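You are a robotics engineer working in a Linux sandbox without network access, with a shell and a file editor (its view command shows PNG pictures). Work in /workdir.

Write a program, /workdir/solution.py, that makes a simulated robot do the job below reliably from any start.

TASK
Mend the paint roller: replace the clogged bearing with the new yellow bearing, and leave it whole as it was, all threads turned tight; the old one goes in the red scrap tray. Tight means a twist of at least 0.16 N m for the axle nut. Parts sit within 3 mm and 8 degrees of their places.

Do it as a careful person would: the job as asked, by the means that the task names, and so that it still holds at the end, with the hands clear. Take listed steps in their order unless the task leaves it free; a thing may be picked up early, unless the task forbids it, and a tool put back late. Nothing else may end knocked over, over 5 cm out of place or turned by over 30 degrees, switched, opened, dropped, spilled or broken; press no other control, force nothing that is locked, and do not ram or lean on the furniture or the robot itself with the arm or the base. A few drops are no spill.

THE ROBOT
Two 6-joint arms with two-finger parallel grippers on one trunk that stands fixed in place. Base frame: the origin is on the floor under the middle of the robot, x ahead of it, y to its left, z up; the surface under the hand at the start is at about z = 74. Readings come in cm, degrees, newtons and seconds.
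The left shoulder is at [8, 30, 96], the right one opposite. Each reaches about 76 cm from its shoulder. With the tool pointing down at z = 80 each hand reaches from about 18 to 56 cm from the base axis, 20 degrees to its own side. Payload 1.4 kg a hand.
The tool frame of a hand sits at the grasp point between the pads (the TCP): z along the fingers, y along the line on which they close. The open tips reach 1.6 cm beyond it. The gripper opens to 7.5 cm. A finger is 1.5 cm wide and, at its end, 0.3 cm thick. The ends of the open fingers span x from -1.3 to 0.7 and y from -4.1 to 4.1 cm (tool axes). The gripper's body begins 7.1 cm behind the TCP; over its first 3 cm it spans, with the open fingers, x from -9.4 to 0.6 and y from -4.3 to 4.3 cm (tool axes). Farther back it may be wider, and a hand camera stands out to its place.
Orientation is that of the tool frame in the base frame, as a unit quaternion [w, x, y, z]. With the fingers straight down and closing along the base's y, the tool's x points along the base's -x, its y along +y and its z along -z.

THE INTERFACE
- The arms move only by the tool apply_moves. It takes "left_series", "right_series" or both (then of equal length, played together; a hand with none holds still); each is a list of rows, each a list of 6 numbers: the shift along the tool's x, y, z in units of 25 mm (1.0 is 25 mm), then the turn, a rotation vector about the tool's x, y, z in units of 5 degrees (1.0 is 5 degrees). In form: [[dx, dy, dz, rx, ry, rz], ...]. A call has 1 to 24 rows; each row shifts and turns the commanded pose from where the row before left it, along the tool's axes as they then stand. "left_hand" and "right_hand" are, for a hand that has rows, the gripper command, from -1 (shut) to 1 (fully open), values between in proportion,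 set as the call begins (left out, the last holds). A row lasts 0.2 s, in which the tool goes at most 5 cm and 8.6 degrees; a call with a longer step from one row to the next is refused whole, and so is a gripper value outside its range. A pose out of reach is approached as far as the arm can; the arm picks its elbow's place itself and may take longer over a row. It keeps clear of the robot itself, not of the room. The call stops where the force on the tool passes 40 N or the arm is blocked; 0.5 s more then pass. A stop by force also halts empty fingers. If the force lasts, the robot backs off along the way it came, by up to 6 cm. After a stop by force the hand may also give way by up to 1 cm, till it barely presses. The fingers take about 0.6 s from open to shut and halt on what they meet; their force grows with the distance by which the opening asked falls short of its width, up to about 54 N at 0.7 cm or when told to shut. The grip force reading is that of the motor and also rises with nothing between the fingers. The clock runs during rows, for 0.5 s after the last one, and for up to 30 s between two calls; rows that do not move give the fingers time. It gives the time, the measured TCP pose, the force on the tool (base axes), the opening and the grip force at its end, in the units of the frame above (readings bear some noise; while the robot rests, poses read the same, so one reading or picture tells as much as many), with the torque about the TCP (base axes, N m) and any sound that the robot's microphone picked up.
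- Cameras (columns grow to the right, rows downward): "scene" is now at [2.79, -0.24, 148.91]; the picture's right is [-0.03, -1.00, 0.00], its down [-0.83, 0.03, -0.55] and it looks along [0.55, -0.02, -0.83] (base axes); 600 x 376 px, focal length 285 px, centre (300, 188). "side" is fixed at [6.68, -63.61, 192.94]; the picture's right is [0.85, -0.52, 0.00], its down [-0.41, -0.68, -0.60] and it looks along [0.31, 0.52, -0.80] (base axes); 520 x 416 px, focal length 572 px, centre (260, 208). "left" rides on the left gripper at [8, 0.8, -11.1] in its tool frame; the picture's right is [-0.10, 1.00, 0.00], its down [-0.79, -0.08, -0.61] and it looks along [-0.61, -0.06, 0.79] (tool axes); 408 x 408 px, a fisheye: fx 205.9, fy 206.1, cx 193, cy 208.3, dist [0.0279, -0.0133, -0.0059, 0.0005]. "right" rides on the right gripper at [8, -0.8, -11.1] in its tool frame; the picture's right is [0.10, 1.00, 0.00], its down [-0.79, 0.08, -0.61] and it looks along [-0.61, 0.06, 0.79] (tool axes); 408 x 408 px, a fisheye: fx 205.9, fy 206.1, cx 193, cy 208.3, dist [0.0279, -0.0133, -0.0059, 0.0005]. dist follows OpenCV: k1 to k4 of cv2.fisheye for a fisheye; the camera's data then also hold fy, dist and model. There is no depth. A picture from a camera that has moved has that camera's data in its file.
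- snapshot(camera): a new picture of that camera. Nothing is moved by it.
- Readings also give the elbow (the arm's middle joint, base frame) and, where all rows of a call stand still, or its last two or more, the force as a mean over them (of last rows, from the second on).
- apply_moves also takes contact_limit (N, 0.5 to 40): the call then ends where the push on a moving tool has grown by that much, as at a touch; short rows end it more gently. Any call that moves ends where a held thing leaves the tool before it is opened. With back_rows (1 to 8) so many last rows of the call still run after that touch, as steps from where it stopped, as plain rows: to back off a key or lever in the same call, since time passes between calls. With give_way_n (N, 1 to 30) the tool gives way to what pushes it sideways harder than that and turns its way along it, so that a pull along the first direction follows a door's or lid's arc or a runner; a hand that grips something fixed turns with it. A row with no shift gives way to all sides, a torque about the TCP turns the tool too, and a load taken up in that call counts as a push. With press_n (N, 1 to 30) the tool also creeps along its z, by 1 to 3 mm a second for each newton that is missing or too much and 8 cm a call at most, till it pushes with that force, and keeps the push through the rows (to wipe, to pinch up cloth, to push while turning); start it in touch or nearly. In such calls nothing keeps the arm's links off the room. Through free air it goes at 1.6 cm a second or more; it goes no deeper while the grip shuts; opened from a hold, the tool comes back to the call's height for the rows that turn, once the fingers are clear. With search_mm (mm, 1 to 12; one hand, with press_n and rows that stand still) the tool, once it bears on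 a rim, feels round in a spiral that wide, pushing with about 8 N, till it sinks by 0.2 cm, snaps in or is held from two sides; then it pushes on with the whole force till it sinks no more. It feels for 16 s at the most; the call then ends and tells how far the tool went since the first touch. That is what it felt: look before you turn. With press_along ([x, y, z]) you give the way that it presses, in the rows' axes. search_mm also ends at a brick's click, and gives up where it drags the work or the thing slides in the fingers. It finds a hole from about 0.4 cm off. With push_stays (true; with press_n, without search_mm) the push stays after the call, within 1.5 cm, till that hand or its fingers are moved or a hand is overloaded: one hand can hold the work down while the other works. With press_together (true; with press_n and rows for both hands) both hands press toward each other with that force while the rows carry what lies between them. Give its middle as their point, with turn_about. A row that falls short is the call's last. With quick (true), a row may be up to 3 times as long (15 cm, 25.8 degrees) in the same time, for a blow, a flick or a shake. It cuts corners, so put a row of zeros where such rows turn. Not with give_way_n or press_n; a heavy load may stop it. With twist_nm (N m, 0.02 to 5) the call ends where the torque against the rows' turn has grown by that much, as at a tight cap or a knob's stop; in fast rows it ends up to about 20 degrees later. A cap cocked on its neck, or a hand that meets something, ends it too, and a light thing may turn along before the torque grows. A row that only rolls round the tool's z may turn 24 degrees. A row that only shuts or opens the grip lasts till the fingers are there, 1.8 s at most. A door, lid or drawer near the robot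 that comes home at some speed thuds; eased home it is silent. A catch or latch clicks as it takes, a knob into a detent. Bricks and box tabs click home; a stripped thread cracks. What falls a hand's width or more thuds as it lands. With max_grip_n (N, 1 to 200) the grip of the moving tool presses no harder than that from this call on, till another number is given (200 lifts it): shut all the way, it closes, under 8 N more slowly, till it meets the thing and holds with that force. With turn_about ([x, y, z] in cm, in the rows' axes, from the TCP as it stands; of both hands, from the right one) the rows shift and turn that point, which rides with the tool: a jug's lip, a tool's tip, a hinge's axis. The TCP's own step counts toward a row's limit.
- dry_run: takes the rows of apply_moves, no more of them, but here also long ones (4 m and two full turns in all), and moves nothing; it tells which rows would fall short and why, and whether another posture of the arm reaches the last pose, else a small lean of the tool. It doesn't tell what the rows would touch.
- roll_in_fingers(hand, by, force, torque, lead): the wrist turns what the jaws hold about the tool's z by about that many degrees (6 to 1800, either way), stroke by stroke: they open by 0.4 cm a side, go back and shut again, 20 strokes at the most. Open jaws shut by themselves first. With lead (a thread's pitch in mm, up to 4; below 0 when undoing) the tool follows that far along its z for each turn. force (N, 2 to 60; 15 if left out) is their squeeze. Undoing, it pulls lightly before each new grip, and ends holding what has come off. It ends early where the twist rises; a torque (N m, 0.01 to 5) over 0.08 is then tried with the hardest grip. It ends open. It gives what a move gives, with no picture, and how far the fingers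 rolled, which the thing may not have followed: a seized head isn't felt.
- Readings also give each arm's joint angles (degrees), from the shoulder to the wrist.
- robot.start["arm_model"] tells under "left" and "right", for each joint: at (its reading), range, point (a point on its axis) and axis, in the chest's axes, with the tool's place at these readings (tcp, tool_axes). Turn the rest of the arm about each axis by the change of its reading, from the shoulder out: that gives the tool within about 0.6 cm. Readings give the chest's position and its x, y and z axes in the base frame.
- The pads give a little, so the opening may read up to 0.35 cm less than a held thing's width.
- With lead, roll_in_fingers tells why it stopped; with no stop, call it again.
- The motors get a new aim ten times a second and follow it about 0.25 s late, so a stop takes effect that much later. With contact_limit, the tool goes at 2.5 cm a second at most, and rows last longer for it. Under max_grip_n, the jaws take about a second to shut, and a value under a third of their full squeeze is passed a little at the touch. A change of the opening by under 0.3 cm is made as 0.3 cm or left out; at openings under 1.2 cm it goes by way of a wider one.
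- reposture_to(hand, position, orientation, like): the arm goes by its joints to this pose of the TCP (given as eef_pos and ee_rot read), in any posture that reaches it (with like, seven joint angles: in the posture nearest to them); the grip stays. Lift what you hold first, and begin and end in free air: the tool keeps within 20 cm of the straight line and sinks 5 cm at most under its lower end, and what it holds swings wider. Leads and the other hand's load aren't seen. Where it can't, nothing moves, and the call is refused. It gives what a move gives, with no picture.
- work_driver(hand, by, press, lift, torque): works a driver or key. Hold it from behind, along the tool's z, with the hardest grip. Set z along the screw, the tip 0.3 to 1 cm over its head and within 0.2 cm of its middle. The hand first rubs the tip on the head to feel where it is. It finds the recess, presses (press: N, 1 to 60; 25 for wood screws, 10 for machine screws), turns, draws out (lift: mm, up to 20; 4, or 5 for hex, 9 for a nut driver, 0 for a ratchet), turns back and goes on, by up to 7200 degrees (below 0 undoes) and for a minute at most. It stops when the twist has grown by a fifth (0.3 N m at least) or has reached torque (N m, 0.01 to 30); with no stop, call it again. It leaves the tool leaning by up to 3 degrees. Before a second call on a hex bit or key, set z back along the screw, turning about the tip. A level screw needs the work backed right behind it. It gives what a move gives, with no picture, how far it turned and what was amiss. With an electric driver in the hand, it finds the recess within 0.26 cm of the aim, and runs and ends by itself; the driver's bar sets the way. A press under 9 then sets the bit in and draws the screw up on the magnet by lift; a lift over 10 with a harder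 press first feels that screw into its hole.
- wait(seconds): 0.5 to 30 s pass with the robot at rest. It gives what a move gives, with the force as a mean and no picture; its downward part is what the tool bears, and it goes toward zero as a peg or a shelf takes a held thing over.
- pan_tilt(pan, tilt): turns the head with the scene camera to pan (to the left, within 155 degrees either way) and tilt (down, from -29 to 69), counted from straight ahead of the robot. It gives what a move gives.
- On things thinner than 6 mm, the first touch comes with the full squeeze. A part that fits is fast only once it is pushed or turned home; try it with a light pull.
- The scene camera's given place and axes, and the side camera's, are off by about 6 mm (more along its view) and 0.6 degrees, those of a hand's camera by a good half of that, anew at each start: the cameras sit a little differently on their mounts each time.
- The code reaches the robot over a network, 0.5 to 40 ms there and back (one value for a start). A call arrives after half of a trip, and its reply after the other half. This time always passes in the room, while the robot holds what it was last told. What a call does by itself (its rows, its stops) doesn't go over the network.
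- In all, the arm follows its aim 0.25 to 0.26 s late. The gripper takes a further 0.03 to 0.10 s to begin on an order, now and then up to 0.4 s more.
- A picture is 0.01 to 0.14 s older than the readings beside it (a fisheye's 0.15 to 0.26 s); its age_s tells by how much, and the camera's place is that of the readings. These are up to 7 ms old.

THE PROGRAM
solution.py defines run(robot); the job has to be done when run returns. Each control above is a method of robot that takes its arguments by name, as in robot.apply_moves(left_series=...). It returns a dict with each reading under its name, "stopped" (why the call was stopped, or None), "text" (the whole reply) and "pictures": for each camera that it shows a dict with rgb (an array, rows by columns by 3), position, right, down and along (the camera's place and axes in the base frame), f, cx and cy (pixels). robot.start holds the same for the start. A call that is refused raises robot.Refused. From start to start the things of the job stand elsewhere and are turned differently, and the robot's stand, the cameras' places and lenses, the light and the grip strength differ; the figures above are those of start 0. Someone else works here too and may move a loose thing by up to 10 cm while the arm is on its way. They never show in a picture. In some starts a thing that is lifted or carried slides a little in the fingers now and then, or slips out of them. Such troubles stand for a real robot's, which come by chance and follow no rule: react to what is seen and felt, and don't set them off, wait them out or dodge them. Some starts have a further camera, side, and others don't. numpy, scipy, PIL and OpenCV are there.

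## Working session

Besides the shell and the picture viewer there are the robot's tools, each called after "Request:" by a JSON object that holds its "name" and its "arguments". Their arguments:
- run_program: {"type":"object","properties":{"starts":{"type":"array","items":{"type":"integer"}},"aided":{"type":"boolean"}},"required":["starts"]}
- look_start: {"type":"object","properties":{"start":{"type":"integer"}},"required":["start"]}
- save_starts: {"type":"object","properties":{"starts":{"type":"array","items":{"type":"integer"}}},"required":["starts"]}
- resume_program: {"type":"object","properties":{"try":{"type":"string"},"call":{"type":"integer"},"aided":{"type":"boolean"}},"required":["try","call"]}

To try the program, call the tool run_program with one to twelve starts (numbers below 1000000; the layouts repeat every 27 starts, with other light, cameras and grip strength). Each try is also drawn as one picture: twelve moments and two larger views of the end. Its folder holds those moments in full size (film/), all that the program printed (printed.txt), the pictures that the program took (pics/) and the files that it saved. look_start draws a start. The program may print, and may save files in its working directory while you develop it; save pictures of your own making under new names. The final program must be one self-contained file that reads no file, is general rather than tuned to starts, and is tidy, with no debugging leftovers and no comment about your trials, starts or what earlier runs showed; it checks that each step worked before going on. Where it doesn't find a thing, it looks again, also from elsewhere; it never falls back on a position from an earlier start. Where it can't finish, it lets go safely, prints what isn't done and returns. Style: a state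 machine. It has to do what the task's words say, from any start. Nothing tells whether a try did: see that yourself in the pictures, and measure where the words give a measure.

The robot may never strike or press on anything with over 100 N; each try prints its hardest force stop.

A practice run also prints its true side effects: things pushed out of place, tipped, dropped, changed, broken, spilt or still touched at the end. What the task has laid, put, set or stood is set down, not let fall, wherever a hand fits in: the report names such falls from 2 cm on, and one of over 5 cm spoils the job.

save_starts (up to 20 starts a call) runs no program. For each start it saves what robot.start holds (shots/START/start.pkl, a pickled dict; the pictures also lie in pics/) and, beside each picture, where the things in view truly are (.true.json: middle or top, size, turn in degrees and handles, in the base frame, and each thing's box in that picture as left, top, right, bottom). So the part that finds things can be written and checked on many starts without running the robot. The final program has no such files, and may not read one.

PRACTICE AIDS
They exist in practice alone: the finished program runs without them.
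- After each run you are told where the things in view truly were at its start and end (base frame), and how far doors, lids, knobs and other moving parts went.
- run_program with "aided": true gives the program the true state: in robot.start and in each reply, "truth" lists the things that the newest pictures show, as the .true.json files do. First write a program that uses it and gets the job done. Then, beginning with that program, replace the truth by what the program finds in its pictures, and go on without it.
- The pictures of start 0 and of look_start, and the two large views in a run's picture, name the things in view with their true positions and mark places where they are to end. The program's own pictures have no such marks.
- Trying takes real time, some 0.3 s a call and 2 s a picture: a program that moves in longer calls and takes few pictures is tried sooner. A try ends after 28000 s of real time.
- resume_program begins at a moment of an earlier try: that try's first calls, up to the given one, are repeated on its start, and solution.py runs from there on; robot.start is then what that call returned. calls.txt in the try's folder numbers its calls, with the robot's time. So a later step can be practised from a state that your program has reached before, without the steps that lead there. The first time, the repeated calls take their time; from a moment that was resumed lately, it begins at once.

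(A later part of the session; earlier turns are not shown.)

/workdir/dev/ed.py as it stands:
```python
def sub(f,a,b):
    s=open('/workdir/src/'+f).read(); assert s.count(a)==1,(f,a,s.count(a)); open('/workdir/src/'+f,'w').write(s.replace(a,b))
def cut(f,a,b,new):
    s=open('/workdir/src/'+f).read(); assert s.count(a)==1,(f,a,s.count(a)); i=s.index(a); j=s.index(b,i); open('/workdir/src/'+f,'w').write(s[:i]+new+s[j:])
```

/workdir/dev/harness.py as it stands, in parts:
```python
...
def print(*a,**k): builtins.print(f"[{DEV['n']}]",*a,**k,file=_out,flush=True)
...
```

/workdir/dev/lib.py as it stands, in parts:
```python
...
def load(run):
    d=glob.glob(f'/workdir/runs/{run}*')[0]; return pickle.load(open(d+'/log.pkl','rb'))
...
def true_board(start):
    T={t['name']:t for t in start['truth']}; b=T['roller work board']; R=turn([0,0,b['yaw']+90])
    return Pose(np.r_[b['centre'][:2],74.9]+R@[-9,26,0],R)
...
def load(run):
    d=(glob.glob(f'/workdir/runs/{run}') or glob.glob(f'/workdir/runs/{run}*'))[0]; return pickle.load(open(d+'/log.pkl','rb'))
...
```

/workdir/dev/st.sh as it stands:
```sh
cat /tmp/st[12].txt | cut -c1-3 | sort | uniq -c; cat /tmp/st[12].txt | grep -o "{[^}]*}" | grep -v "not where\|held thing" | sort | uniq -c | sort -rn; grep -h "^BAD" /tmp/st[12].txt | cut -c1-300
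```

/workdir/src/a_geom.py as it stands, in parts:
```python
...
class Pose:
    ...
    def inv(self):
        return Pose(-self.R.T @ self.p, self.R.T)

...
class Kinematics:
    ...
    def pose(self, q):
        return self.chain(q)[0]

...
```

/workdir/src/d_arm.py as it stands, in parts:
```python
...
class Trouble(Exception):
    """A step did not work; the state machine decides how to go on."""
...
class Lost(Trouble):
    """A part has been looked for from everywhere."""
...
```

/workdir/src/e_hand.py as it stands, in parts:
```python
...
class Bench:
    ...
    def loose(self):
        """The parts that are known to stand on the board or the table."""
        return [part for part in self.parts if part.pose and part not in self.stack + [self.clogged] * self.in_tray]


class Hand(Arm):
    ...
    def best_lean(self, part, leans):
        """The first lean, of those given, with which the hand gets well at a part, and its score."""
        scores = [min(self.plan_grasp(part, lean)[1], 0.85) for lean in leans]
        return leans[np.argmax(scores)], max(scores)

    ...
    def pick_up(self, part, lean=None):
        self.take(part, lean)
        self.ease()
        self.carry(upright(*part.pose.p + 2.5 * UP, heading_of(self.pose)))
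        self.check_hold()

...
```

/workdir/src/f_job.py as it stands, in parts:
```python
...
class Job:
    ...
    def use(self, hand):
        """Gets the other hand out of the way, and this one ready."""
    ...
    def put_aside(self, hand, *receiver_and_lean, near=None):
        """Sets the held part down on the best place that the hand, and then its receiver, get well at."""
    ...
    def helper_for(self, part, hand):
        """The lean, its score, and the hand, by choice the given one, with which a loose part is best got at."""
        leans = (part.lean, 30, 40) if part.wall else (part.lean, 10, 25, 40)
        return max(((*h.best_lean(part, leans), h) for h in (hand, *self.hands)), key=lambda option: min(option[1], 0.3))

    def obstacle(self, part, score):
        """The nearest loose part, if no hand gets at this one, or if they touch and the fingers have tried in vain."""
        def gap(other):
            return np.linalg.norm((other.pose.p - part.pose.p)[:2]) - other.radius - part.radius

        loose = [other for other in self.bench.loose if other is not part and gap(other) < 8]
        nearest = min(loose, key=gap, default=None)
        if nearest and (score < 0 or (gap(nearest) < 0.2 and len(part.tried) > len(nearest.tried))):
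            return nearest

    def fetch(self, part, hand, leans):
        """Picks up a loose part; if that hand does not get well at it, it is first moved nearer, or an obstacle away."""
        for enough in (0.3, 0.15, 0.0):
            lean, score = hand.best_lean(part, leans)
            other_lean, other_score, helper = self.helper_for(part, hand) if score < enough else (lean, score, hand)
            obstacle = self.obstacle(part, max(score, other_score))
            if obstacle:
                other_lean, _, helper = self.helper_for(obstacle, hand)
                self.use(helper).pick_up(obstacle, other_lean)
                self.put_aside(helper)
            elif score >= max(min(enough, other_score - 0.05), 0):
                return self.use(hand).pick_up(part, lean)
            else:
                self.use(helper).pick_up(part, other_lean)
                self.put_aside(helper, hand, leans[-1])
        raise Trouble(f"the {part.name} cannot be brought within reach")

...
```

```bash
cd /workdir && cat dev/mock.py
```

```text
# mock.py START [fault ...]: runs the job's logic on ideal kinematics with a toy world (no pictures)
import sys,time,traceback
exec(open('/workdir/dev/lib.py').read())
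def mock(n,faults=(),seed=None):
    rnd=np.random.default_rng(seed)
    S=pickle.load(open(f'/workdir/shots/{n}/start.pkl','rb'))
    T={t['name']:t for f in sorted(glob.glob(f'/workdir/shots/{n}/pics/*.true.json')) for t in json.load(open(f))['things']}
    B=true_board({'truth':list(T.values())})
    if seed is not None: B=B.nudged(np.r_[rnd.normal(0,.5,2),rnd.normal(0,.2),0,0,rnd.normal(0,.7)])
    W={p.name:upright(0,0,p.seat) for p in roller_parts()}; PT={p.name:p for p in roller_parts()}
    W['new bearing']=upright(*B.inv(T['new yellow bearing']['centre'])[:2],0) if 'new yellow bearing' in T else upright(2,-21,0)
    off={s:rnd.normal(0,1,6)*[.5,.5,.3,1.8,1.6,2.2]*(seed is not None) for s in('left','right')}
    class R:
        start=S; n=0; reply=dict(S); held={}; nut=0.0; on=True; lifts=0
        class Refused(Exception): pass
        K={s:Kinematics(S,s) for s in('left','right')}
        q={s:np.array(S[s+'_joint angles'])[REAL_JOINTS] for s in K}; c=dict(q); cmd={}
        def wait(s,**k): return s.reply
        pan_tilt=reposture_to=wait
        def snapshot(s,camera): return dict(pictures=S['pictures'])
        def apply_moves(s,**k):
            s.n+=1; side='left' if 'left_series' in k else 'right'; K=s.K[side]; r=s.reply=dict(s.reply); r['stopped']=None
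            tool=B.inv@K.pose(s.q[side]+off[side]); g=k.get(side+'_hand')
            if g is not None:
                if g>-1:
                    r[side+'_width']=(g+1)*3.75
                    if side in s.held:
                        nm,_=s.held.pop(side); p=W[nm].p
                        z=(14+min(s.nut,.87) if nm=='nut' else PT[nm].seat) if np.hypot(*p[:2])<1 else .4 if p[1]<-46 else 0 if inset(BOARD,p)>0 else -.9
                        if p[2]-z>.8: print('  FELL',nm,p)
                        W[nm]=upright(*p[:2]*(z<1)+(rnd.normal(0,.2,2) if seed is not None and z<=0 else 0),z)
                elif side not in s.held:
                    r[side+'_width']=0.0
                    for nm,p in W.items():
                        d=tool(PAD)-p.p
                        if abs(np.hypot(*d[:2])-PT[nm].wall)<.8 and abs(d[2]-PT[nm].pinch)<.55: s.held[side]=(nm,tool.inv@p); r[side+'_width']=PT[nm].width
            r[side+'_ft_torque']=[0,0,0]
            for row in k[side+'_series']:
                assert np.linalg.norm(row[:3])<=2.001 and np.linalg.norm(row[3:])<=8.6/5+1e-3
                s.cmd[side]=s.cmd.get(side,K.pose(s.q[side]))@Pose(np.array(row[:3])*2.5,turn(np.array(row[3:])*5))
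                s.c[side]=K.solve(s.cmd[side],s.c[side])[0]; f=Arm.FRICTION*.9; s.q[side]=np.clip(s.q[side],s.c[side]-f,s.c[side]+f)
                new=B.inv@K.pose(s.q[side]+off[side]); assert s.q[side][3]<88.5,s.q[side]
                if side in s.held:
                    nm,g=s.held[side]; was=W[nm].p[2]; W[nm]=new@g
                    if nm=='nut' and np.hypot(*W[nm].p[:2])<1 and W[nm].p[2]<15.8:
                        s.nut=min(s.nut+wrapped(heading_of(new)-heading_of(tool))*.15/360,.9)
                        if s.nut<.86: W[nm]=upright(0,0,14+max(s.nut,0))
                        if s.nut<0:
                            r[side+'_ft_torque']=[0,0,-s.nut*50]
                            if 'twist_nm' in k and -s.nut*50>.2: r['stopped']='torque grew'; s.cmd.pop(side); break
                    if was<PT[nm].seat*(np.hypot(*W[nm].p[:2])<1)+1.2<=W[nm].p[2]:
                        s.lifts+=1
                        if f'drop{s.lifts}' in faults:
                            s.held.pop(side); p=W[nm].p; r[side+'_width']=0.0; r['stopped']='held thing left'; s.cmd.pop(side)
                            W[nm]=upright(0,0,14.87 if nm=='nut' else PT[nm].seat) if np.hypot(*p[:2])<1 else upright(p[0]+1,p[1]-1,0 if inset(BOARD,p+[1,-1,0])>0 else -.9); break
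                tool=new
            P=K.pose(s.q[side]); x,y,z,w=Rotation.from_matrix(P.R).as_quat(); a=np.zeros(7); a[REAL_JOINTS]=s.q[side]
            r[side+'_eef_pos']=P.p; r[side+'_ee_rot']=[w,x,y,z]; r[side+'_joint angles']=a
            return r
    class V: pass
    def take_view(self,solids):
        self.state[:6]=off[self.side]; v=V(); v.tool=self.pose; v.pose=v.tool@self.mount; v.agreement=.9; return v
    def fit(self,view,guess,spread,solids=(),pivot=0):
        t=W[self.name]; ok=np.linalg.norm(t.p-guess.p)<.5+3*max(spread[:3]); return (Pose(t.p,turn(np.cross(guess.R[:,2],t.R[:,2])*57.3)@guess.R) if ok else guess),.9*ok,.9*ok
    Arm.take_view=take_view; Arm.calibrate_mount=lambda s:True; Part.fit=fit; Part.likely_places=lambda s,v,so:[W[s.name].p]
    G=globals(); G["add_tints"]=lambda *a:None; G['find_board']=lambda *a:B; G['find_tray']=lambda *a:upright(8,-51.5,0); Job.tray_is_there=lambda s,h:True
    def settle(self,pose,within=0,height=0,tip=Pose(),tries=0):
        q=self.joints_for(pose@tip.inv)[0]; self.play([q]); r.q[self.side]=q; self.play([],1); self.aim=self.read_joints(); return np.zeros(6)
    Arm.settle=settle
    r=R(); job=Job(r); log=[]
    def shove(nm):
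        for _ in range(200):
            a=rnd.uniform(0,7); p=W[nm].p+rnd.uniform(3,10)*np.array([np.cos(a),np.sin(a),0]); rad=PT[nm].radius
            if (inset(BOARD,p)>rad+.3 if p[2]>-.5 else inset(BOARD,p)<-rad-.5 and p[0]>-13+rad) and inset(PLATE,p)<-rad-1 and inset((3,13,-56.5,-46.5),p)<-rad-1 and all(np.linalg.norm((p-q.p)[:2])>rad+PT[k].radius+1 for k,q in W.items() if k!=nm):
                log.append(f'MOVED {nm[:3]} {p[0]:.1f},{p[1]:.1f}'); W[nm]=upright(*p); return
    def crowd(nm):
        for _ in range(2000):
            a=rnd.uniform(0,7); rad=PT[nm].radius; o='sleeve' if W['sleeve'].p[2]<1 else 'clogged bearing'; p=W[o].p+(rad+PT[o].radius+rnd.uniform(0,.4))*np.array([np.cos(a),np.sin(a),0])
            if inset(BOARD,p)>rad and inset(PLATE,p)<-rad and all(np.linalg.norm((p-q.p)[:2])>rad+PT[k].radius-.01 for k,q in W.items() if k!=nm):
                log.append(f'CROWDED {nm[:3]} {p[0]:.1f},{p[1]:.1f}'); W[nm]=upright(*p); return
    G['print']=lambda *a,**k: log.append('{'+' '.join(map(str,a))[:70].replace('Trouble: ','').replace('the ','')+'}') if not str(a[0]).startswith('Done') else log.append('DONE')
    for name in('set_down','approach'):
        for h in job.hands:
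            def wrap(f=getattr(h,name),name=name,h=h):
                def g(*a,**k):
                    if name=='set_down': log.append(f'{h.side[0]}:{h.held.name[:3]}>{a[0][0]:.0f},{a[0][1]:.0f}')
                    elif f'move_{a[0].name[:3]}' in faults and a[0] not in job.bench.stack: faults.remove(f'move_{a[0].name[:3]}'); shove(a[0].name)
                    elif f'crowd_{a[0].name[:3]}' in faults and a[0] not in job.bench.stack: faults.remove(f'crowd_{a[0].name[:3]}'); crowd(a[0].name)
                    return f(*a,**k)
                return g
            setattr(h,name,wrap())
    t=time.time(); faults0=list(faults)
    try: job.run()
    except Exception: traceback.print_exc()
    del G['print']; print('OK ' if 'DONE' in log else 'BAD',n,seed,faults0,job.hand.side,r.n,'calls %.0fs'%(time.time()-t),' '.join(log),'|',' '.join('%.1f'%p.p[2] for p in W.values()))
HARD=(2,3,11,12,13,21,21,23,26)
if sys.argv[1]=='stress':
    starts=sorted(int(d.split('/')[-1]) for d in glob.glob('/workdir/shots/*'))
    for seed in (range(int(sys.argv[2]),int(sys.argv[3])) if ',' not in sys.argv[2] else [int(x) for x in sys.argv[2].split(',') if x]):
        g=np.random.default_rng(seed+10**6); n=g.choice(starts if g.random()<.5 else [n for n in starts if n%27 in HARD]); f=[]
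        if g.random()<.85: f.append('move_'+g.choice(['new','sle','end','nut','clo']) if seed<1000 else 'crowd_'+g.choice(['new','new','new','end','nut']))
        if g.random()<.15: f.append('drop%d'%g.integers(1,12))
        mock(int(n),f,seed); sys.stdout.flush()
else:
    for a in sys.argv[1].split(','): mock(int(a),list(sys.argv[2:]))
```

```bash
cd /workdir && python3 - <<'EOF'
exec(open('/workdir/dev/ed.py').read())
sub('e_hand.py','''        return [part for part in self.parts if part.pose and part not in self.stack + [self.clogged] * self.in_tray]
''','''        placed = self.stack + ([self.clogged] if self.in_tray else [])
        return [part for part in self.parts if part.pose and part not in placed]
''')
sub('f_job.py','''        """The nearest loose part, if no hand gets at this one, or if they touch and the fingers have tried in vain."""
        def gap(other):
            return np.linalg.norm((other.pose.p - part.pose.p)[:2]) - other.radius - part.radius

        loose = [other for other in self.bench.loose if other is not part and gap(other) < 8]
        nearest = min(loose, key=gap, default=None)
        if nearest and (score < 0 or (gap(nearest) < 0.2 and len(part.tried) > len(nearest.tried))):
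            return nearest
''','''        """A loose part that keeps the hands from this one, or that touches it where the fingers have tried in vain."""
        def gap(other):
            return np.linalg.norm((other.pose.p - part.pose.p)[:2]) - other.radius - part.radius

        def blocks(other):
            pose, other.pose = other.pose, None
            free = self.helper_for(part, self.hand)[1] >= 0
            other.pose = pose
            return free

        for other in sorted((other for other in self.bench.loose if other is not part), key=gap):
            if blocks(other) if score < 0 else gap(other) < 0.2 and len(part.tried) > len(other.tried):
                return other
''')
EOF
nproc; (python3 dev/mock.py stress 1000 1012 > /tmp/st1.txt 2>&1 & python3 dev/mock.py stress 1012 1024 > /tmp/st2.txt 2>&1; wait); bash dev/st.sh
```

```text
2
Still running in the background as job /tmp/bash_jobs.1000/3cab9d59acbf (pid 21300).
```

```bash
cd /workdir && cat /tmp/bash_jobs.1000/3cab9d59acbf/stdout; cat /tmp/st1.txt /tmp/st2.txt | cut -c1-330
```

```text
2
      3 BAD
     21 OK 
     35 {new bearing cannot be brought within reach.}
      3 {Not done: new bearing is not on axle; sleeve is not on the}
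BAD 203 1002 ['crowd_new'] left 987 calls 225s l:nut>5,13 l:end>-3,13 l:sle>9,-8 l:clo>-4,-22 CROWDED new 14.2,-7.2 {new bearing is not where it was.} l:sle>3,-12 l:sle>3,-12 l:sle>3,-12 {new bearing cannot be brought within reach.} l:sle>3,-12 l:sle>3,-12 l:sle>3,-12 {new bearing cannot be brought 
BAD 52 1010 ['crowd_new'] left 987 calls 209s l:nut>5,13 l:end>-3,13 l:sle>7,-10 l:clo>-4,-15 CROWDED new 11.6,-6.8 {new bearing is not where it was.} l:sle>3,-10 l:sle>3,-10 l:sle>3,-10 {new bearing cannot be brought within reach.} l:sle>3,-10 l:sle>3,-10 l:sle>3,-10 {new bearing cannot be brought 
BAD 232 1014 ['crowd_new', 'drop6'] left 989 calls 216s l:nut>5,13 l:end>-3,13 l:sle>6,-9 l:clo>-4,-14 CROWDED new 10.7,-6.5 {new bearing is not where it was.} l:sle>2,-8 {left arm was stopped: held thing left.} l:sle>2,-8 l:sle>2,-8 l:sle>2,-8 {new bearing cannot be brought within reach.} l:sle>2,-
OK  30 1000 ['crowd_end'] left 529 calls 17s l:nut>5,13 l:end>-3,13 l:sle>4,-10 l:clo>-4,-25 CROWDED end 0.8,-24.8 {end bearing is not where it was.} l:end>-3,13 r:clo>8,-52 DONE | 0.4 3.0 3.5 12.9 14.0
OK  23 1001 ['crowd_new'] left 546 calls 21s l:nut>5,13 l:end>-3,13 l:sle>-4,-10 l:clo>-4,-25 CROWDED new 1.2,-10.4 {new bearing is not where it was.} l:sle>2,-19 l:new>-4,-10 r:clo>8,-52 DONE | 0.4 3.0 3.5 12.9 14.0
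BAD 203 1002 ['crowd_new'] left 987 calls 225s l:nut>5,13 l:end>-3,13 l:sle>9,-8 l:clo>-4,-22 CROWDED new 14.2,-7.2 {new bearing is not where it was.} l:sle>3,-12 l:sle>3,-12 l:sle>3,-12 {new bearing cannot be brought within reach.} l:sle>3,-12 l:sle>3,-12 l:sle>3,-12 {new bearing cannot be brought within reach.} l:sle>3,-12 l:s
OK  276 1003 ['crowd_new'] left 550 calls 23s l:nut>2,-13 l:end>-3,13 l:sle>10,-10 l:clo>-4,-28 CROWDED new 14.9,-9.8 {new bearing is not where it was.} l:sle>9,-23 l:new>5,14 r:clo>8,-52 DONE | 0.4 3.0 3.5 12.9 14.0
OK  289 1004 ['crowd_new'] left 551 calls 25s l:nut>-5,-12 l:end>-3,13 l:sle>8,-8 l:clo>-4,-28 CROWDED new 11.9,-11.7 {new bearing is not where it was.} l:sle>1,-17 l:new>6,14 r:clo>8,-52 DONE | 0.4 3.0 3.5 12.9 14.0
OK  51 1005 ['crowd_new'] left 552 calls 26s l:nut>-3,12 l:end>-3,-13 l:sle>8,-10 l:clo>-4,-28 CROWDED new 13.0,-7.9 {new bearing is not where it was.} l:sle>4,-18 l:new>5,14 r:clo>8,-52 DONE | 0.4 3.0 3.5 12.9 14.0
OK  292 1006 [] left 496 calls 14s l:nut>5,13 l:end>-3,13 l:sle>11,-9 l:clo>-4,-32 r:clo>8,-52 DONE | 0.4 3.0 3.5 12.9 14.0
OK  239 1007 ['crowd_nut'] left 528 calls 17s l:nut>5,13 l:end>-3,13 l:sle>-4,-10 l:clo>-4,-25 CROWDED nut -2.3,-28.5 {nut is not where it was.} l:nut>3,-13 r:clo>8,-52 DONE | 0.4 3.0 3.5 12.9 14.0
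OK  53 1008 ['crowd_new'] left 547 calls 22s l:nut>5,13 l:end>-3,13 l:sle>-4,-11 l:clo>-4,-25 CROWDED new 0.9,-9.1 {new bearing is not where it was.} l:sle>2,-18 l:new>-4,-9 r:clo>8,-52 DONE | 0.4 3.0 3.5 12.9 14.0
OK  299 1009 ['crowd_new'] left 527 calls 18s l:nut>5,13 l:end>-3,13 l:sle>6,-12 l:clo>-4,-22 CROWDED new 0.6,-11.3 {new bearing is not where it was.} l:new>2,18 r:clo>8,-52 DONE | 0.4 3.0 3.5 12.9 14.0
BAD 52 1010 ['crowd_new'] left 987 calls 209s l:nut>5,13 l:end>-3,13 l:sle>7,-10 l:clo>-4,-15 CROWDED new 11.6,-6.8 {new bearing is not where it was.} l:sle>3,-10 l:sle>3,-10 l:sle>3,-10 {new bearing cannot be brought within reach.} l:sle>3,-10 l:sle>3,-10 l:sle>3,-10 {new bearing cannot be brought within reach.} l:sle>3,-10 l:s
OK  29 1011 ['crowd_new'] left 526 calls 18s l:nut>5,13 l:end>-3,13 l:sle>7,-12 l:clo>-4,-21 CROWDED new 2.3,-9.2 {new bearing is not where it was.} l:new>-4,-10 r:clo>8,-52 DONE | 0.4 3.0 3.5 12.9 14.0
OK  215 1012 ['crowd_end'] left 526 calls 18s l:nut>5,13 l:end>-3,13 l:sle>-4,-11 l:clo>-4,-26 CROWDED end -0.2,-29.1 {end bearing is not where it was.} l:end>-3,13 r:clo>8,-52 DONE | 0.4 3.0 3.5 12.9 14.0
OK  285 1013 ['crowd_new'] left 554 calls 25s l:nut>3,-13 l:end>-3,13 l:sle>10,-10 l:clo>-4,-24 CROWDED new 14.8,-12.4 {new bearing is not where it was.} l:sle>-4,-12 l:new>6,14 r:clo>8,-52 DONE | 0.4 3.0 3.5 12.9 14.0
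BAD 232 1014 ['crowd_new', 'drop6'] left 989 calls 216s l:nut>5,13 l:end>-3,13 l:sle>6,-9 l:clo>-4,-14 CROWDED new 10.7,-6.5 {new bearing is not where it was.} l:sle>2,-8 {left arm was stopped: held thing left.} l:sle>2,-8 l:sle>2,-8 l:sle>2,-8 {new bearing cannot be brought within reach.} l:sle>2,-8 l:sle>2,-8 l:sle>2,-8 {new b
OK  218 1015 [] left 492 calls 15s l:nut>5,13 l:end>-3,13 l:sle>6,-11 l:clo>-4,-21 r:clo>8,-52 DONE | 0.4 3.0 3.5 12.9 14.0
OK  212 1016 ['crowd_new'] left 525 calls 21s l:nut>5,13 l:end>-3,13 l:sle>-4,-11 l:clo>-4,-25 CROWDED new 0.4,-7.7 {new bearing is not where it was.} l:sle>5,-18 r:clo>8,-52 DONE | 0.4 3.0 3.5 12.9 14.0
OK  229 1017 ['crowd_new'] right 530 calls 23s r:nut>2,-21 r:end>8,-16 r:sle>14,-9 r:clo>0,-14 CROWDED new 10.1,-12.2 {new bearing is not where it was.} r:new>-4,-25 r:clo>8,-52 DONE | 0.4 3.0 3.5 12.9 14.0
OK  213 1018 ['crowd_end'] left 503 calls 15s l:nut>-3,12 l:end>-3,-13 l:sle>8,-10 l:clo>-4,-29 CROWDED end -3.7,-24.4 {end bearing is not where it was.} r:clo>8,-52 DONE | 0.4 3.0 3.5 12.9 14.0
OK  202 1019 ['crowd_new', 'drop5'] right 580 calls 32s r:nut>-5,-12 r:end>10,-16 r:sle>15,-9 r:clo>2,-14 CROWDED new 19.3,-12.4 {new bearing is not where it was.} {right arm was stopped: held thing left.} r:sle>-3,-27 r:new>11,-24 r:clo>8,-52 DONE | 0.4 3.0 3.5 12.9 14.0
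OK  218 1020 ['crowd_new'] left 546 calls 23s l:nut>5,13 l:end>-3,13 l:sle>4,-11 l:clo>-4,-23 CROWDED new 9.2,-10.6 {new bearing is not where it was.} l:sle>-4,-11 l:new>2,18 r:clo>8,-52 DONE | 0.4 3.0 3.5 12.9 14.0
OK  18 1021 [] left 490 calls 14s l:nut>-3,-12 l:end>-3,13 l:sle>7,-12 l:clo>-4,-29 r:clo>8,-52 DONE | 0.4 3.0 3.5 12.9 14.0
OK  45 1022 ['crowd_nut'] left 501 calls 14s l:nut>-3,-12 l:end>-3,13 l:sle>7,-12 l:clo>-4,-28 CROWDED nut -1.6,-25.1 {nut is not where it was.} r:clo>8,-52 DONE | 0.4 3.0 3.5 12.9 14.0
OK  240 1023 [] left 493 calls 13s l:nut>-3,12 l:end>-3,-13 l:sle>7,-10 l:clo>-4,-28 r:clo>8,-52 DONE | 0.4 3.0 3.5 12.9 14.0
```

```bash
cd /workdir && grep -n -A4 "^class Trouble\|^class Lost\|^class Stopped" src/*.py; grep -n "Lost" src/*.py; python3 - <<'EOF'
import glob,json,pickle
exec(open('/workdir/dev/lib.py').read())
out=[]
for d in sorted(glob.glob('/workdir/shots/*')):
    n=int(d.split('/')[-1])
    T={t['name']:t for f in sorted(glob.glob(f'{d}/pics/*.true.json')) for t in json.load(open(f))['things']}
    if 'new yellow bearing' in T:
        B=true_board({'truth':list(T.values())})
        out.append(B.inv(T['new yellow bearing']['centre'])[:2])
out=np.array(out); print(len(out),out.min(0),out.max(0))
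EOF
```

```text
src/d_arm.py:8:class Trouble(Exception):
src/d_arm.py-9-    """A step did not work; the state machine decides how to go on."""
src/d_arm.py-10-    weight = 1
src/d_arm.py-11-
src/d_arm.py-12-
src/d_arm.py:13:class Stopped(Trouble):
src/d_arm.py-14-    """The robot ended a move early."""
src/d_arm.py-15-
src/d_arm.py-16-
src/d_arm.py:17:class Lost(Trouble):
src/d_arm.py-18-    """A part has been looked for from everywhere."""
src/d_arm.py-19-    weight = 4
src/d_arm.py-20-
src/d_arm.py-21-
src/d_arm.py:17:class Lost(Trouble):
src/f_job.py:100:                raise Lost(f"the {part.name} is nowhere in sight")
160 [ -7.4 -22.6] [ 6.1 -9.9]
```

```bash
cd /workdir && python3 - <<'EOF'
exec(open('/workdir/dev/ed.py').read())
sub('f_job.py','''                self.put_aside(helper)
            elif''','''                self.put_aside(helper, helper, 40)
            elif''')
EOF
(timeout 500 python3 dev/mock.py stress 1002,1010,1003, 0 > /tmp/st1.txt 2>&1 & timeout 500 python3 dev/mock.py stress 1014,1001,1019,1016 0 > /tmp/st2.txt 2>&1; wait); cat /tmp/st1.txt /tmp/st2.txt | cut -c1-330
```

```text
BAD 203 1002 ['crowd_new'] left 987 calls 227s l:nut>5,13 l:end>-3,13 l:sle>9,-8 l:clo>-4,-22 CROWDED new 14.2,-7.2 {new bearing is not where it was.} l:sle>3,-12 l:sle>3,-12 l:sle>3,-12 {new bearing cannot be brought within reach.} l:sle>3,-12 l:sle>3,-12 l:sle>3,-12 {new bearing cannot be brought within reach.} l:sle>3,-12 l:s
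BAD 52 1010 ['crowd_new'] left 987 calls 203s l:nut>5,13 l:end>-3,13 l:sle>7,-10 l:clo>-4,-15 CROWDED new 11.6,-6.8 {new bearing is not where it was.} l:sle>3,-10 l:sle>3,-10 l:sle>3,-10 {new bearing cannot be brought within reach.} l:sle>3,-10 l:sle>3,-10 l:sle>3,-10 {new bearing cannot be brought within reach.} l:sle>3,-10 l:s
OK  276 1003 ['crowd_new'] left 550 calls 22s l:nut>2,-13 l:end>-3,13 l:sle>10,-10 l:clo>-4,-28 CROWDED new 14.9,-9.8 {new bearing is not where it was.} l:sle>9,-23 l:new>5,14 r:clo>8,-52 DONE | 0.4 3.0 3.5 12.9 14.0
OK  232 1014 ['crowd_new', 'drop6'] left 703 calls 66s l:nut>5,13 l:end>-3,13 l:sle>6,-9 l:clo>-4,-14 CROWDED new 10.7,-6.5 {new bearing is not where it was.} l:sle>2,-8 {left arm was stopped: held thing left.} l:sle>2,-8 l:sle>2,-8 l:sle>2,-8 {new bearing cannot be brought within reach.} l:sle>2,-8 l:sle>2,-8 l:sle>-4,-28 {new 
OK  23 1001 ['crowd_new'] left 546 calls 21s l:nut>5,13 l:end>-3,13 l:sle>-4,-10 l:clo>-4,-25 CROWDED new 1.2,-10.4 {new bearing is not where it was.} l:sle>2,-19 l:new>-4,-10 r:clo>8,-52 DONE | 0.4 3.0 3.5 12.9 14.0
OK  202 1019 ['crowd_new', 'drop5'] right 580 calls 33s r:nut>-5,-12 r:end>10,-16 r:sle>15,-9 r:clo>2,-14 CROWDED new 19.3,-12.4 {new bearing is not where it was.} {right arm was stopped: held thing left.} r:sle>-3,-27 r:new>11,-24 r:clo>8,-52 DONE | 0.4 3.0 3.5 12.9 14.0
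OK  212 1016 ['crowd_new'] left 525 calls 21s l:nut>5,13 l:end>-3,13 l:sle>-4,-11 l:clo>-4,-25 CROWDED new 0.4,-7.7 {new bearing is not where it was.} l:sle>5,-18 r:clo>8,-52 DONE | 0.4 3.0 3.5 12.9 14.0
```

```bash
cd /workdir && grep -n "lean" src/c_parts.py && python3 - <<'EOF'
exec(open('/workdir/dev/ed.py').read())
sub('f_job.py','''                self.use(helper).pick_up(obstacle, other_lean)
                self.put_aside(helper, helper, 40)
''','''                self.use(helper).pick_up(obstacle, helper.best_lean(obstacle, (30, other_lean))[0])     # leant, it reaches far
                self.put_aside(helper, helper, 30)
''')
sub('f_job.py','''raise Trouble(f"the {part.name} cannot be brought within reach")''','''raise Lost(f"the {part.name} cannot be brought within reach")''')
sub('d_arm.py','''A part has been looked for from everywhere.''','''A part has been looked for from everywhere, or reached for in every way.''')
EOF
(timeout 500 python3 dev/mock.py stress 1002,1010,1003,1013,1008 0 > /tmp/st1.txt 2>&1 & timeout 500 python3 dev/mock.py stress 1014,1001,1019,1016,1020 0 > /tmp/st2.txt 2>&1; wait); cat /tmp/st1.txt /tmp/st2.txt | cut -c1-330
```

```text
59:    lean: the hand's lean there; wall: for a tube that is pinched by its wall, how far that is from its middle.
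62:    def __init__(self, name, pieces, bore, colour, seat, pinch, width, lean, wall=0.0):
64:        self.seat, self.pinch, self.width, self.lean, self.wall = seat, pinch, width, lean, wall
76:    def grip(self, lean=None):
78:        lean = self.lean if lean is None else lean
79:        ahead = 0.012 * (lean - self.lean) if self.wall else 0.0       # keeps a slanting finger's middle in the bore
80:        return Pose((ahead, self.wall, self.pinch) - tool_axes(0, lean) @ PAD, tool_axes(0, lean)).inv
BAD 203 1002 ['crowd_new'] left 412 calls 69s l:nut>5,13 l:end>-3,13 l:sle>9,-8 l:clo>-4,-22 CROWDED new 14.2,-7.2 {new bearing is not where it was.} l:sle>3,-12 l:sle>3,-12 l:sle>3,-12 {new bearing cannot be brought within reach.} l:sle>3,-12 l:sle>3,-12 l:sle>3,-12 {new bearing cannot be brought within reach.} l:sle>3,-12 l:sl
OK  52 1010 ['crowd_new'] left 567 calls 28s l:nut>5,13 l:end>-3,13 l:sle>7,-10 l:clo>-4,-15 CROWDED new 11.6,-6.8 {new bearing is not where it was.} l:sle>-3,-29 l:new>4,-13 l:sle>7,-10 r:clo>8,-52 DONE | 0.4 3.0 3.5 12.9 14.0
OK  276 1003 ['crowd_new'] left 550 calls 23s l:nut>2,-13 l:end>-3,13 l:sle>10,-10 l:clo>-4,-28 CROWDED new 14.9,-9.8 {new bearing is not where it was.} l:sle>9,-23 l:new>5,14 r:clo>8,-52 DONE | 0.4 3.0 3.5 12.9 14.0
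OK  285 1013 ['crowd_new'] left 553 calls 25s l:nut>3,-13 l:end>-3,13 l:sle>10,-10 l:clo>-4,-24 CROWDED new 14.8,-12.4 {new bearing is not where it was.} l:sle>-4,-12 l:new>6,14 r:clo>8,-52 DONE | 0.4 3.0 3.5 12.9 14.0
OK  53 1008 ['crowd_new'] left 543 calls 21s l:nut>5,13 l:end>-3,13 l:sle>-4,-11 l:clo>-4,-25 CROWDED new 0.9,-9.1 {new bearing is not where it was.} l:sle>8,-20 l:sle>5,-13 r:clo>8,-52 DONE | 0.4 3.0 3.5 12.9 14.0
OK  232 1014 ['crowd_new', 'drop6'] left 572 calls 29s l:nut>5,13 l:end>-3,13 l:sle>6,-9 l:clo>-4,-14 CROWDED new 10.7,-6.5 {new bearing is not where it was.} l:sle>-4,-28 {left arm was stopped: held thing left.} l:new>4,-13 r:clo>8,-52 DONE | 0.4 3.0 3.5 12.9 14.0
OK  23 1001 ['crowd_new'] left 542 calls 23s l:nut>5,13 l:end>-3,13 l:sle>-4,-10 l:clo>-4,-25 CROWDED new 1.2,-10.4 {new bearing is not where it was.} l:sle>13,-8 l:sle>4,-13 r:clo>8,-52 DONE | 0.4 3.0 3.5 12.9 14.0
OK  202 1019 ['crowd_new', 'drop5'] right 579 calls 34s r:nut>-5,-12 r:end>10,-16 r:sle>15,-9 r:clo>2,-14 CROWDED new 19.3,-12.4 {new bearing is not where it was.} {right arm was stopped: held thing left.} r:sle>-3,-27 r:new>11,-24 r:clo>8,-52 DONE | 0.4 3.0 3.5 12.9 14.0
OK  212 1016 ['crowd_new'] left 544 calls 23s l:nut>5,13 l:end>-3,13 l:sle>-4,-11 l:clo>-4,-25 CROWDED new 0.4,-7.7 {new bearing is not where it was.} l:sle>9,-19 l:sle>5,-13 r:clo>8,-52 DONE | 0.4 3.0 3.5 12.9 14.0
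OK  218 1020 ['crowd_new'] left 545 calls 24s l:nut>5,13 l:end>-3,13 l:sle>4,-11 l:clo>-4,-23 CROWDED new 9.2,-10.6 {new bearing is not where it was.} l:sle>-4,-11 l:new>2,18 r:clo>8,-52 DONE | 0.4 3.0 3.5 12.9 14.0
```

```bash
cd /workdir && (timeout 560 python3 dev/mock.py stress 0 16 > /tmp/st1.txt 2>&1 & timeout 560 python3 dev/mock.py stress 16 32 > /tmp/st2.txt 2>&1; wait); bash dev/st.sh; cat /tmp/st1.txt /tmp/st2.txt | cut -c1-250
```

```text
     32 OK 
OK  260 0 ['move_sle'] left 501 calls 15s l:nut>3,-13 l:end>-3,13 l:sle>10,-10 l:clo>-4,-24 MOVED sle 7.8,-15.0 {sleeve is not where it was.} r:clo>8,-52 DONE | 0.4 3.0 3.5 12.9 14.0
OK  250 1 ['move_clo'] left 503 calls 16s l:nut>5,13 l:end>-3,13 l:sle>-4,-8 l:clo>-4,-23 MOVED clo 3.6,-19.3 {clogged bearing is not where it was.} r:clo>8,-52 DONE | 0.4 3.0 3.5 12.9 14.0
OK  3 2 ['move_clo'] left 504 calls 15s l:nut>5,13 l:end>-3,13 l:sle>5,-10 l:clo>-4,-26 MOVED clo -1.2,-23.4 {clogged bearing is not where it was.} r:clo>8,-52 DONE | 0.4 3.0 3.5 12.9 14.0
OK  26 3 ['move_end'] left 502 calls 15s l:nut>5,13 l:end>-3,13 l:sle>-4,-10 l:clo>-4,-24 MOVED end -5.9,14.8 {end bearing is not where it was.} r:clo>8,-52 DONE | 0.4 3.0 3.5 12.9 14.0
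OK  14 4 ['move_new'] left 501 calls 15s l:nut>5,13 l:end>-3,13 l:sle>10,-8 l:clo>-4,-23 MOVED new -4.3,-14.2 {new bearing is not where it was.} r:clo>8,-52 DONE | 0.4 3.0 3.5 12.9 14.0
OK  212 5 ['drop5'] left 520 calls 15s l:nut>5,13 l:end>-3,13 l:sle>-4,-10 l:clo>-4,-24 {left arm was stopped: held thing left.} r:clo>8,-52 DONE | 0.4 3.0 3.5 12.9 14.0
OK  205 6 ['drop8'] left 515 calls 15s l:nut>5,13 l:end>-3,13 l:sle>5,-9 l:clo>-4,-15 {left arm was stopped: held thing left.} r:clo>8,-52 DONE | 0.4 3.0 3.5 12.9 14.0
OK  23 7 ['move_clo'] left 505 calls 15s l:nut>5,13 l:end>-3,13 l:sle>-4,-11 l:clo>-4,-26 MOVED clo 2.2,-24.4 {clogged bearing is not where it was.} r:clo>8,-52 DONE | 0.4 3.0 3.5 12.9 14.0
OK  13 8 ['move_nut'] right 505 calls 19s r:nut>4,-21 r:end>10,-16 r:sle>15,-9 r:clo>1,-13 MOVED nut 8.3,-20.1 {nut is not where it was.} r:clo>8,-52 DONE | 0.4 3.0 3.5 12.9 14.0
OK  283 9 ['move_end'] right 536 calls 21s r:nut>-5,-12 r:end>10,-16 r:sle>15,-9 r:clo>2,-14 MOVED end 19.3,-16.6 {end bearing is not where it was.} r:end>10,-16 r:clo>8,-52 DONE | 0.4 3.0 3.5 12.9 14.0
OK  264 10 ['move_end'] left 527 calls 19s l:nut>5,13 l:end>-3,13 l:sle>-4,-10 l:clo>-4,-24 l:new>2,18 MOVED end -5.8,19.7 {end bearing is not where it was.} r:clo>8,-52 DONE | 0.4 3.0 3.5 12.9 14.0
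OK  278 11 ['move_nut'] left 505 calls 16s l:nut>5,13 l:end>-3,13 l:sle>13,-9 l:clo>-4,-29 MOVED nut -0.4,17.4 {nut is not where it was.} r:clo>8,-52 DONE | 0.4 3.0 3.5 12.9 14.0
OK  215 12 ['move_clo'] left 504 calls 16s l:nut>5,13 l:end>-3,13 l:sle>-4,-11 l:clo>-4,-26 MOVED clo 4.5,-21.9 {clogged bearing is not where it was.} r:clo>8,-52 DONE | 0.4 3.0 3.5 12.9 14.0
OK  204 13 ['move_sle'] left 526 calls 18s l:nut>3,-13 l:end>-3,13 l:sle>10,-10 l:clo>-4,-24 MOVED sle 17.3,-8.4 {sleeve is not where it was.} l:sle>10,-10 r:clo>8,-52 DONE | 0.4 3.0 3.5 12.9 14.0
OK  292 14 ['move_nut'] left 503 calls 16s l:nut>-4,-12 l:end>-3,13 l:sle>12,-9 l:clo>-4,-33 MOVED nut -4.2,-15.2 {nut is not where it was.} r:clo>8,-52 DONE | 0.4 3.0 3.5 12.9 14.0
OK  283 15 [] right 494 calls 19s r:nut>4,-21 r:end>10,-16 r:sle>15,-9 r:clo>1,-13 r:clo>8,-52 DONE | 0.4 3.0 3.5 12.9 14.0
OK  229 16 ['move_sle'] right 504 calls 20s r:nut>3,-21 r:end>9,-16 r:sle>15,-9 r:clo>1,-13 MOVED sle 18.4,-13.5 {sleeve is not where it was.} r:clo>8,-52 DONE | 0.4 3.0 3.5 12.9 14.0
OK  226 17 ['move_clo'] left 504 calls 15s l:nut>-3,12 l:end>-3,-13 l:sle>10,-10 l:clo>-4,-30 MOVED clo 0.7,-33.4 {clogged bearing is not where it was.} r:clo>8,-52 DONE | 0.4 3.0 3.5 12.9 14.0
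OK  283 18 ['move_new'] right 506 calls 20s r:nut>-5,-12 r:end>10,-16 r:sle>15,-9 r:clo>2,-14 MOVED new -1.8,-20.1 {new bearing is not where it was.} r:clo>8,-52 DONE | 0.4 3.0 3.5 12.9 14.0
OK  50 19 ['move_sle'] left 501 calls 15s l:nut>5,13 l:end>-3,13 l:sle>-4,-11 l:clo>-4,-25 MOVED sle 0.4,-15.8 {sleeve is not where it was.} r:clo>8,-52 DONE | 0.4 3.0 3.5 12.9 14.0
OK  257 20 ['move_sle'] left 520 calls 18s l:nut>5,13 l:end>-3,13 l:sle>10,-8 l:clo>-4,-24 MOVED sle 11.2,-14.9 {sleeve is not where it was.} l:sle>5,-13 r:clo>8,-52 DONE | 0.4 3.0 3.5 12.9 14.0
OK  66 21 ['move_nut'] right 509 calls 18s r:nut>7,-20 r:end>11,-13 r:sle>15,-22 r:clo>2,-13 MOVED nut 11.7,-25.6 {nut is not where it was.} r:clo>8,-52 DONE | 0.4 3.0 3.5 12.9 14.0
OK  241 22 ['move_sle'] left 502 calls 16s l:nut>5,13 l:end>-3,13 l:sle>6,-9 l:clo>-4,-15 MOVED sle 5.8,-15.2 {sleeve is not where it was.} r:clo>8,-52 DONE | 0.4 3.0 3.5 12.9 14.0
OK  220 23 ['move_nut'] left 499 calls 15s l:nut>-3,12 l:end>-3,-13 l:sle>7,-9 l:clo>-4,-26 MOVED nut 1.1,9.7 {nut is not where it was.} r:clo>8,-52 DONE | 0.4 3.0 3.5 12.9 14.0
OK  21 24 ['move_nut'] left 525 calls 18s l:nut>5,13 l:end>-3,13 l:sle>-4,-9 l:clo>-4,-23 MOVED nut 10.1,16.4 {nut is not where it was.} l:nut>5,13 r:clo>8,-52 DONE | 0.4 3.0 3.5 12.9 14.0
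OK  26 25 ['move_nut'] left 503 calls 15s l:nut>5,13 l:end>-3,13 l:sle>-4,-11 l:clo>-4,-26 MOVED nut -1.5,10.0 {nut is not where it was.} r:clo>8,-52 DONE | 0.4 3.0 3.5 12.9 14.0
OK  220 26 ['move_sle'] left 501 calls 15s l:nut>-3,-12 l:end>-3,13 l:sle>8,-8 l:clo>-4,-24 MOVED sle 8.8,-12.5 {sleeve is not where it was.} r:clo>8,-52 DONE | 0.4 3.0 3.5 12.9 14.0
OK  13 27 ['move_clo'] right 507 calls 20s r:nut>2,-21 r:end>8,-16 r:sle>14,-9 r:clo>0,-14 MOVED clo 4.6,-19.8 {clogged bearing is not where it was.} r:clo>8,-52 DONE | 0.4 3.0 3.5 12.9 14.0
OK  13 28 ['move_sle'] right 506 calls 21s r:nut>-5,-12 r:end>10,-16 r:sle>15,-9 r:clo>2,-14 MOVED sle 17.1,-18.4 {sleeve is not where it was.} r:clo>8,-52 DONE | 0.4 3.0 3.5 12.9 14.0
OK  120 29 ['move_clo'] right 512 calls 20s r:nut>8,-20 r:end>13,-14 r:sle>15,-23 r:clo>4,-14 MOVED clo 10.3,-21.9 {clogged bearing is not where it was.} r:clo>8,-52 DONE | 0.4 3.0 3.5 12.9 14.0
OK  294 30 ['move_new'] left 502 calls 16s l:nut>-3,12 l:end>-3,-13 l:sle>8,-10 l:clo>-4,-29 MOVED new -2.4,-21.7 {new bearing is not where it was.} r:clo>8,-52 DONE | 0.4 3.0 3.5 12.9 14.0
OK  3 31 ['move_new'] left 526 calls 18s l:nut>5,13 l:end>-3,13 l:sle>5,-10 l:clo>-4,-26 MOVED new 4.2,-20.6 {new bearing is not where it was.} l:new>-4,-19 r:clo>8,-52 DONE | 0.4 3.0 3.5 12.9 14.0
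```

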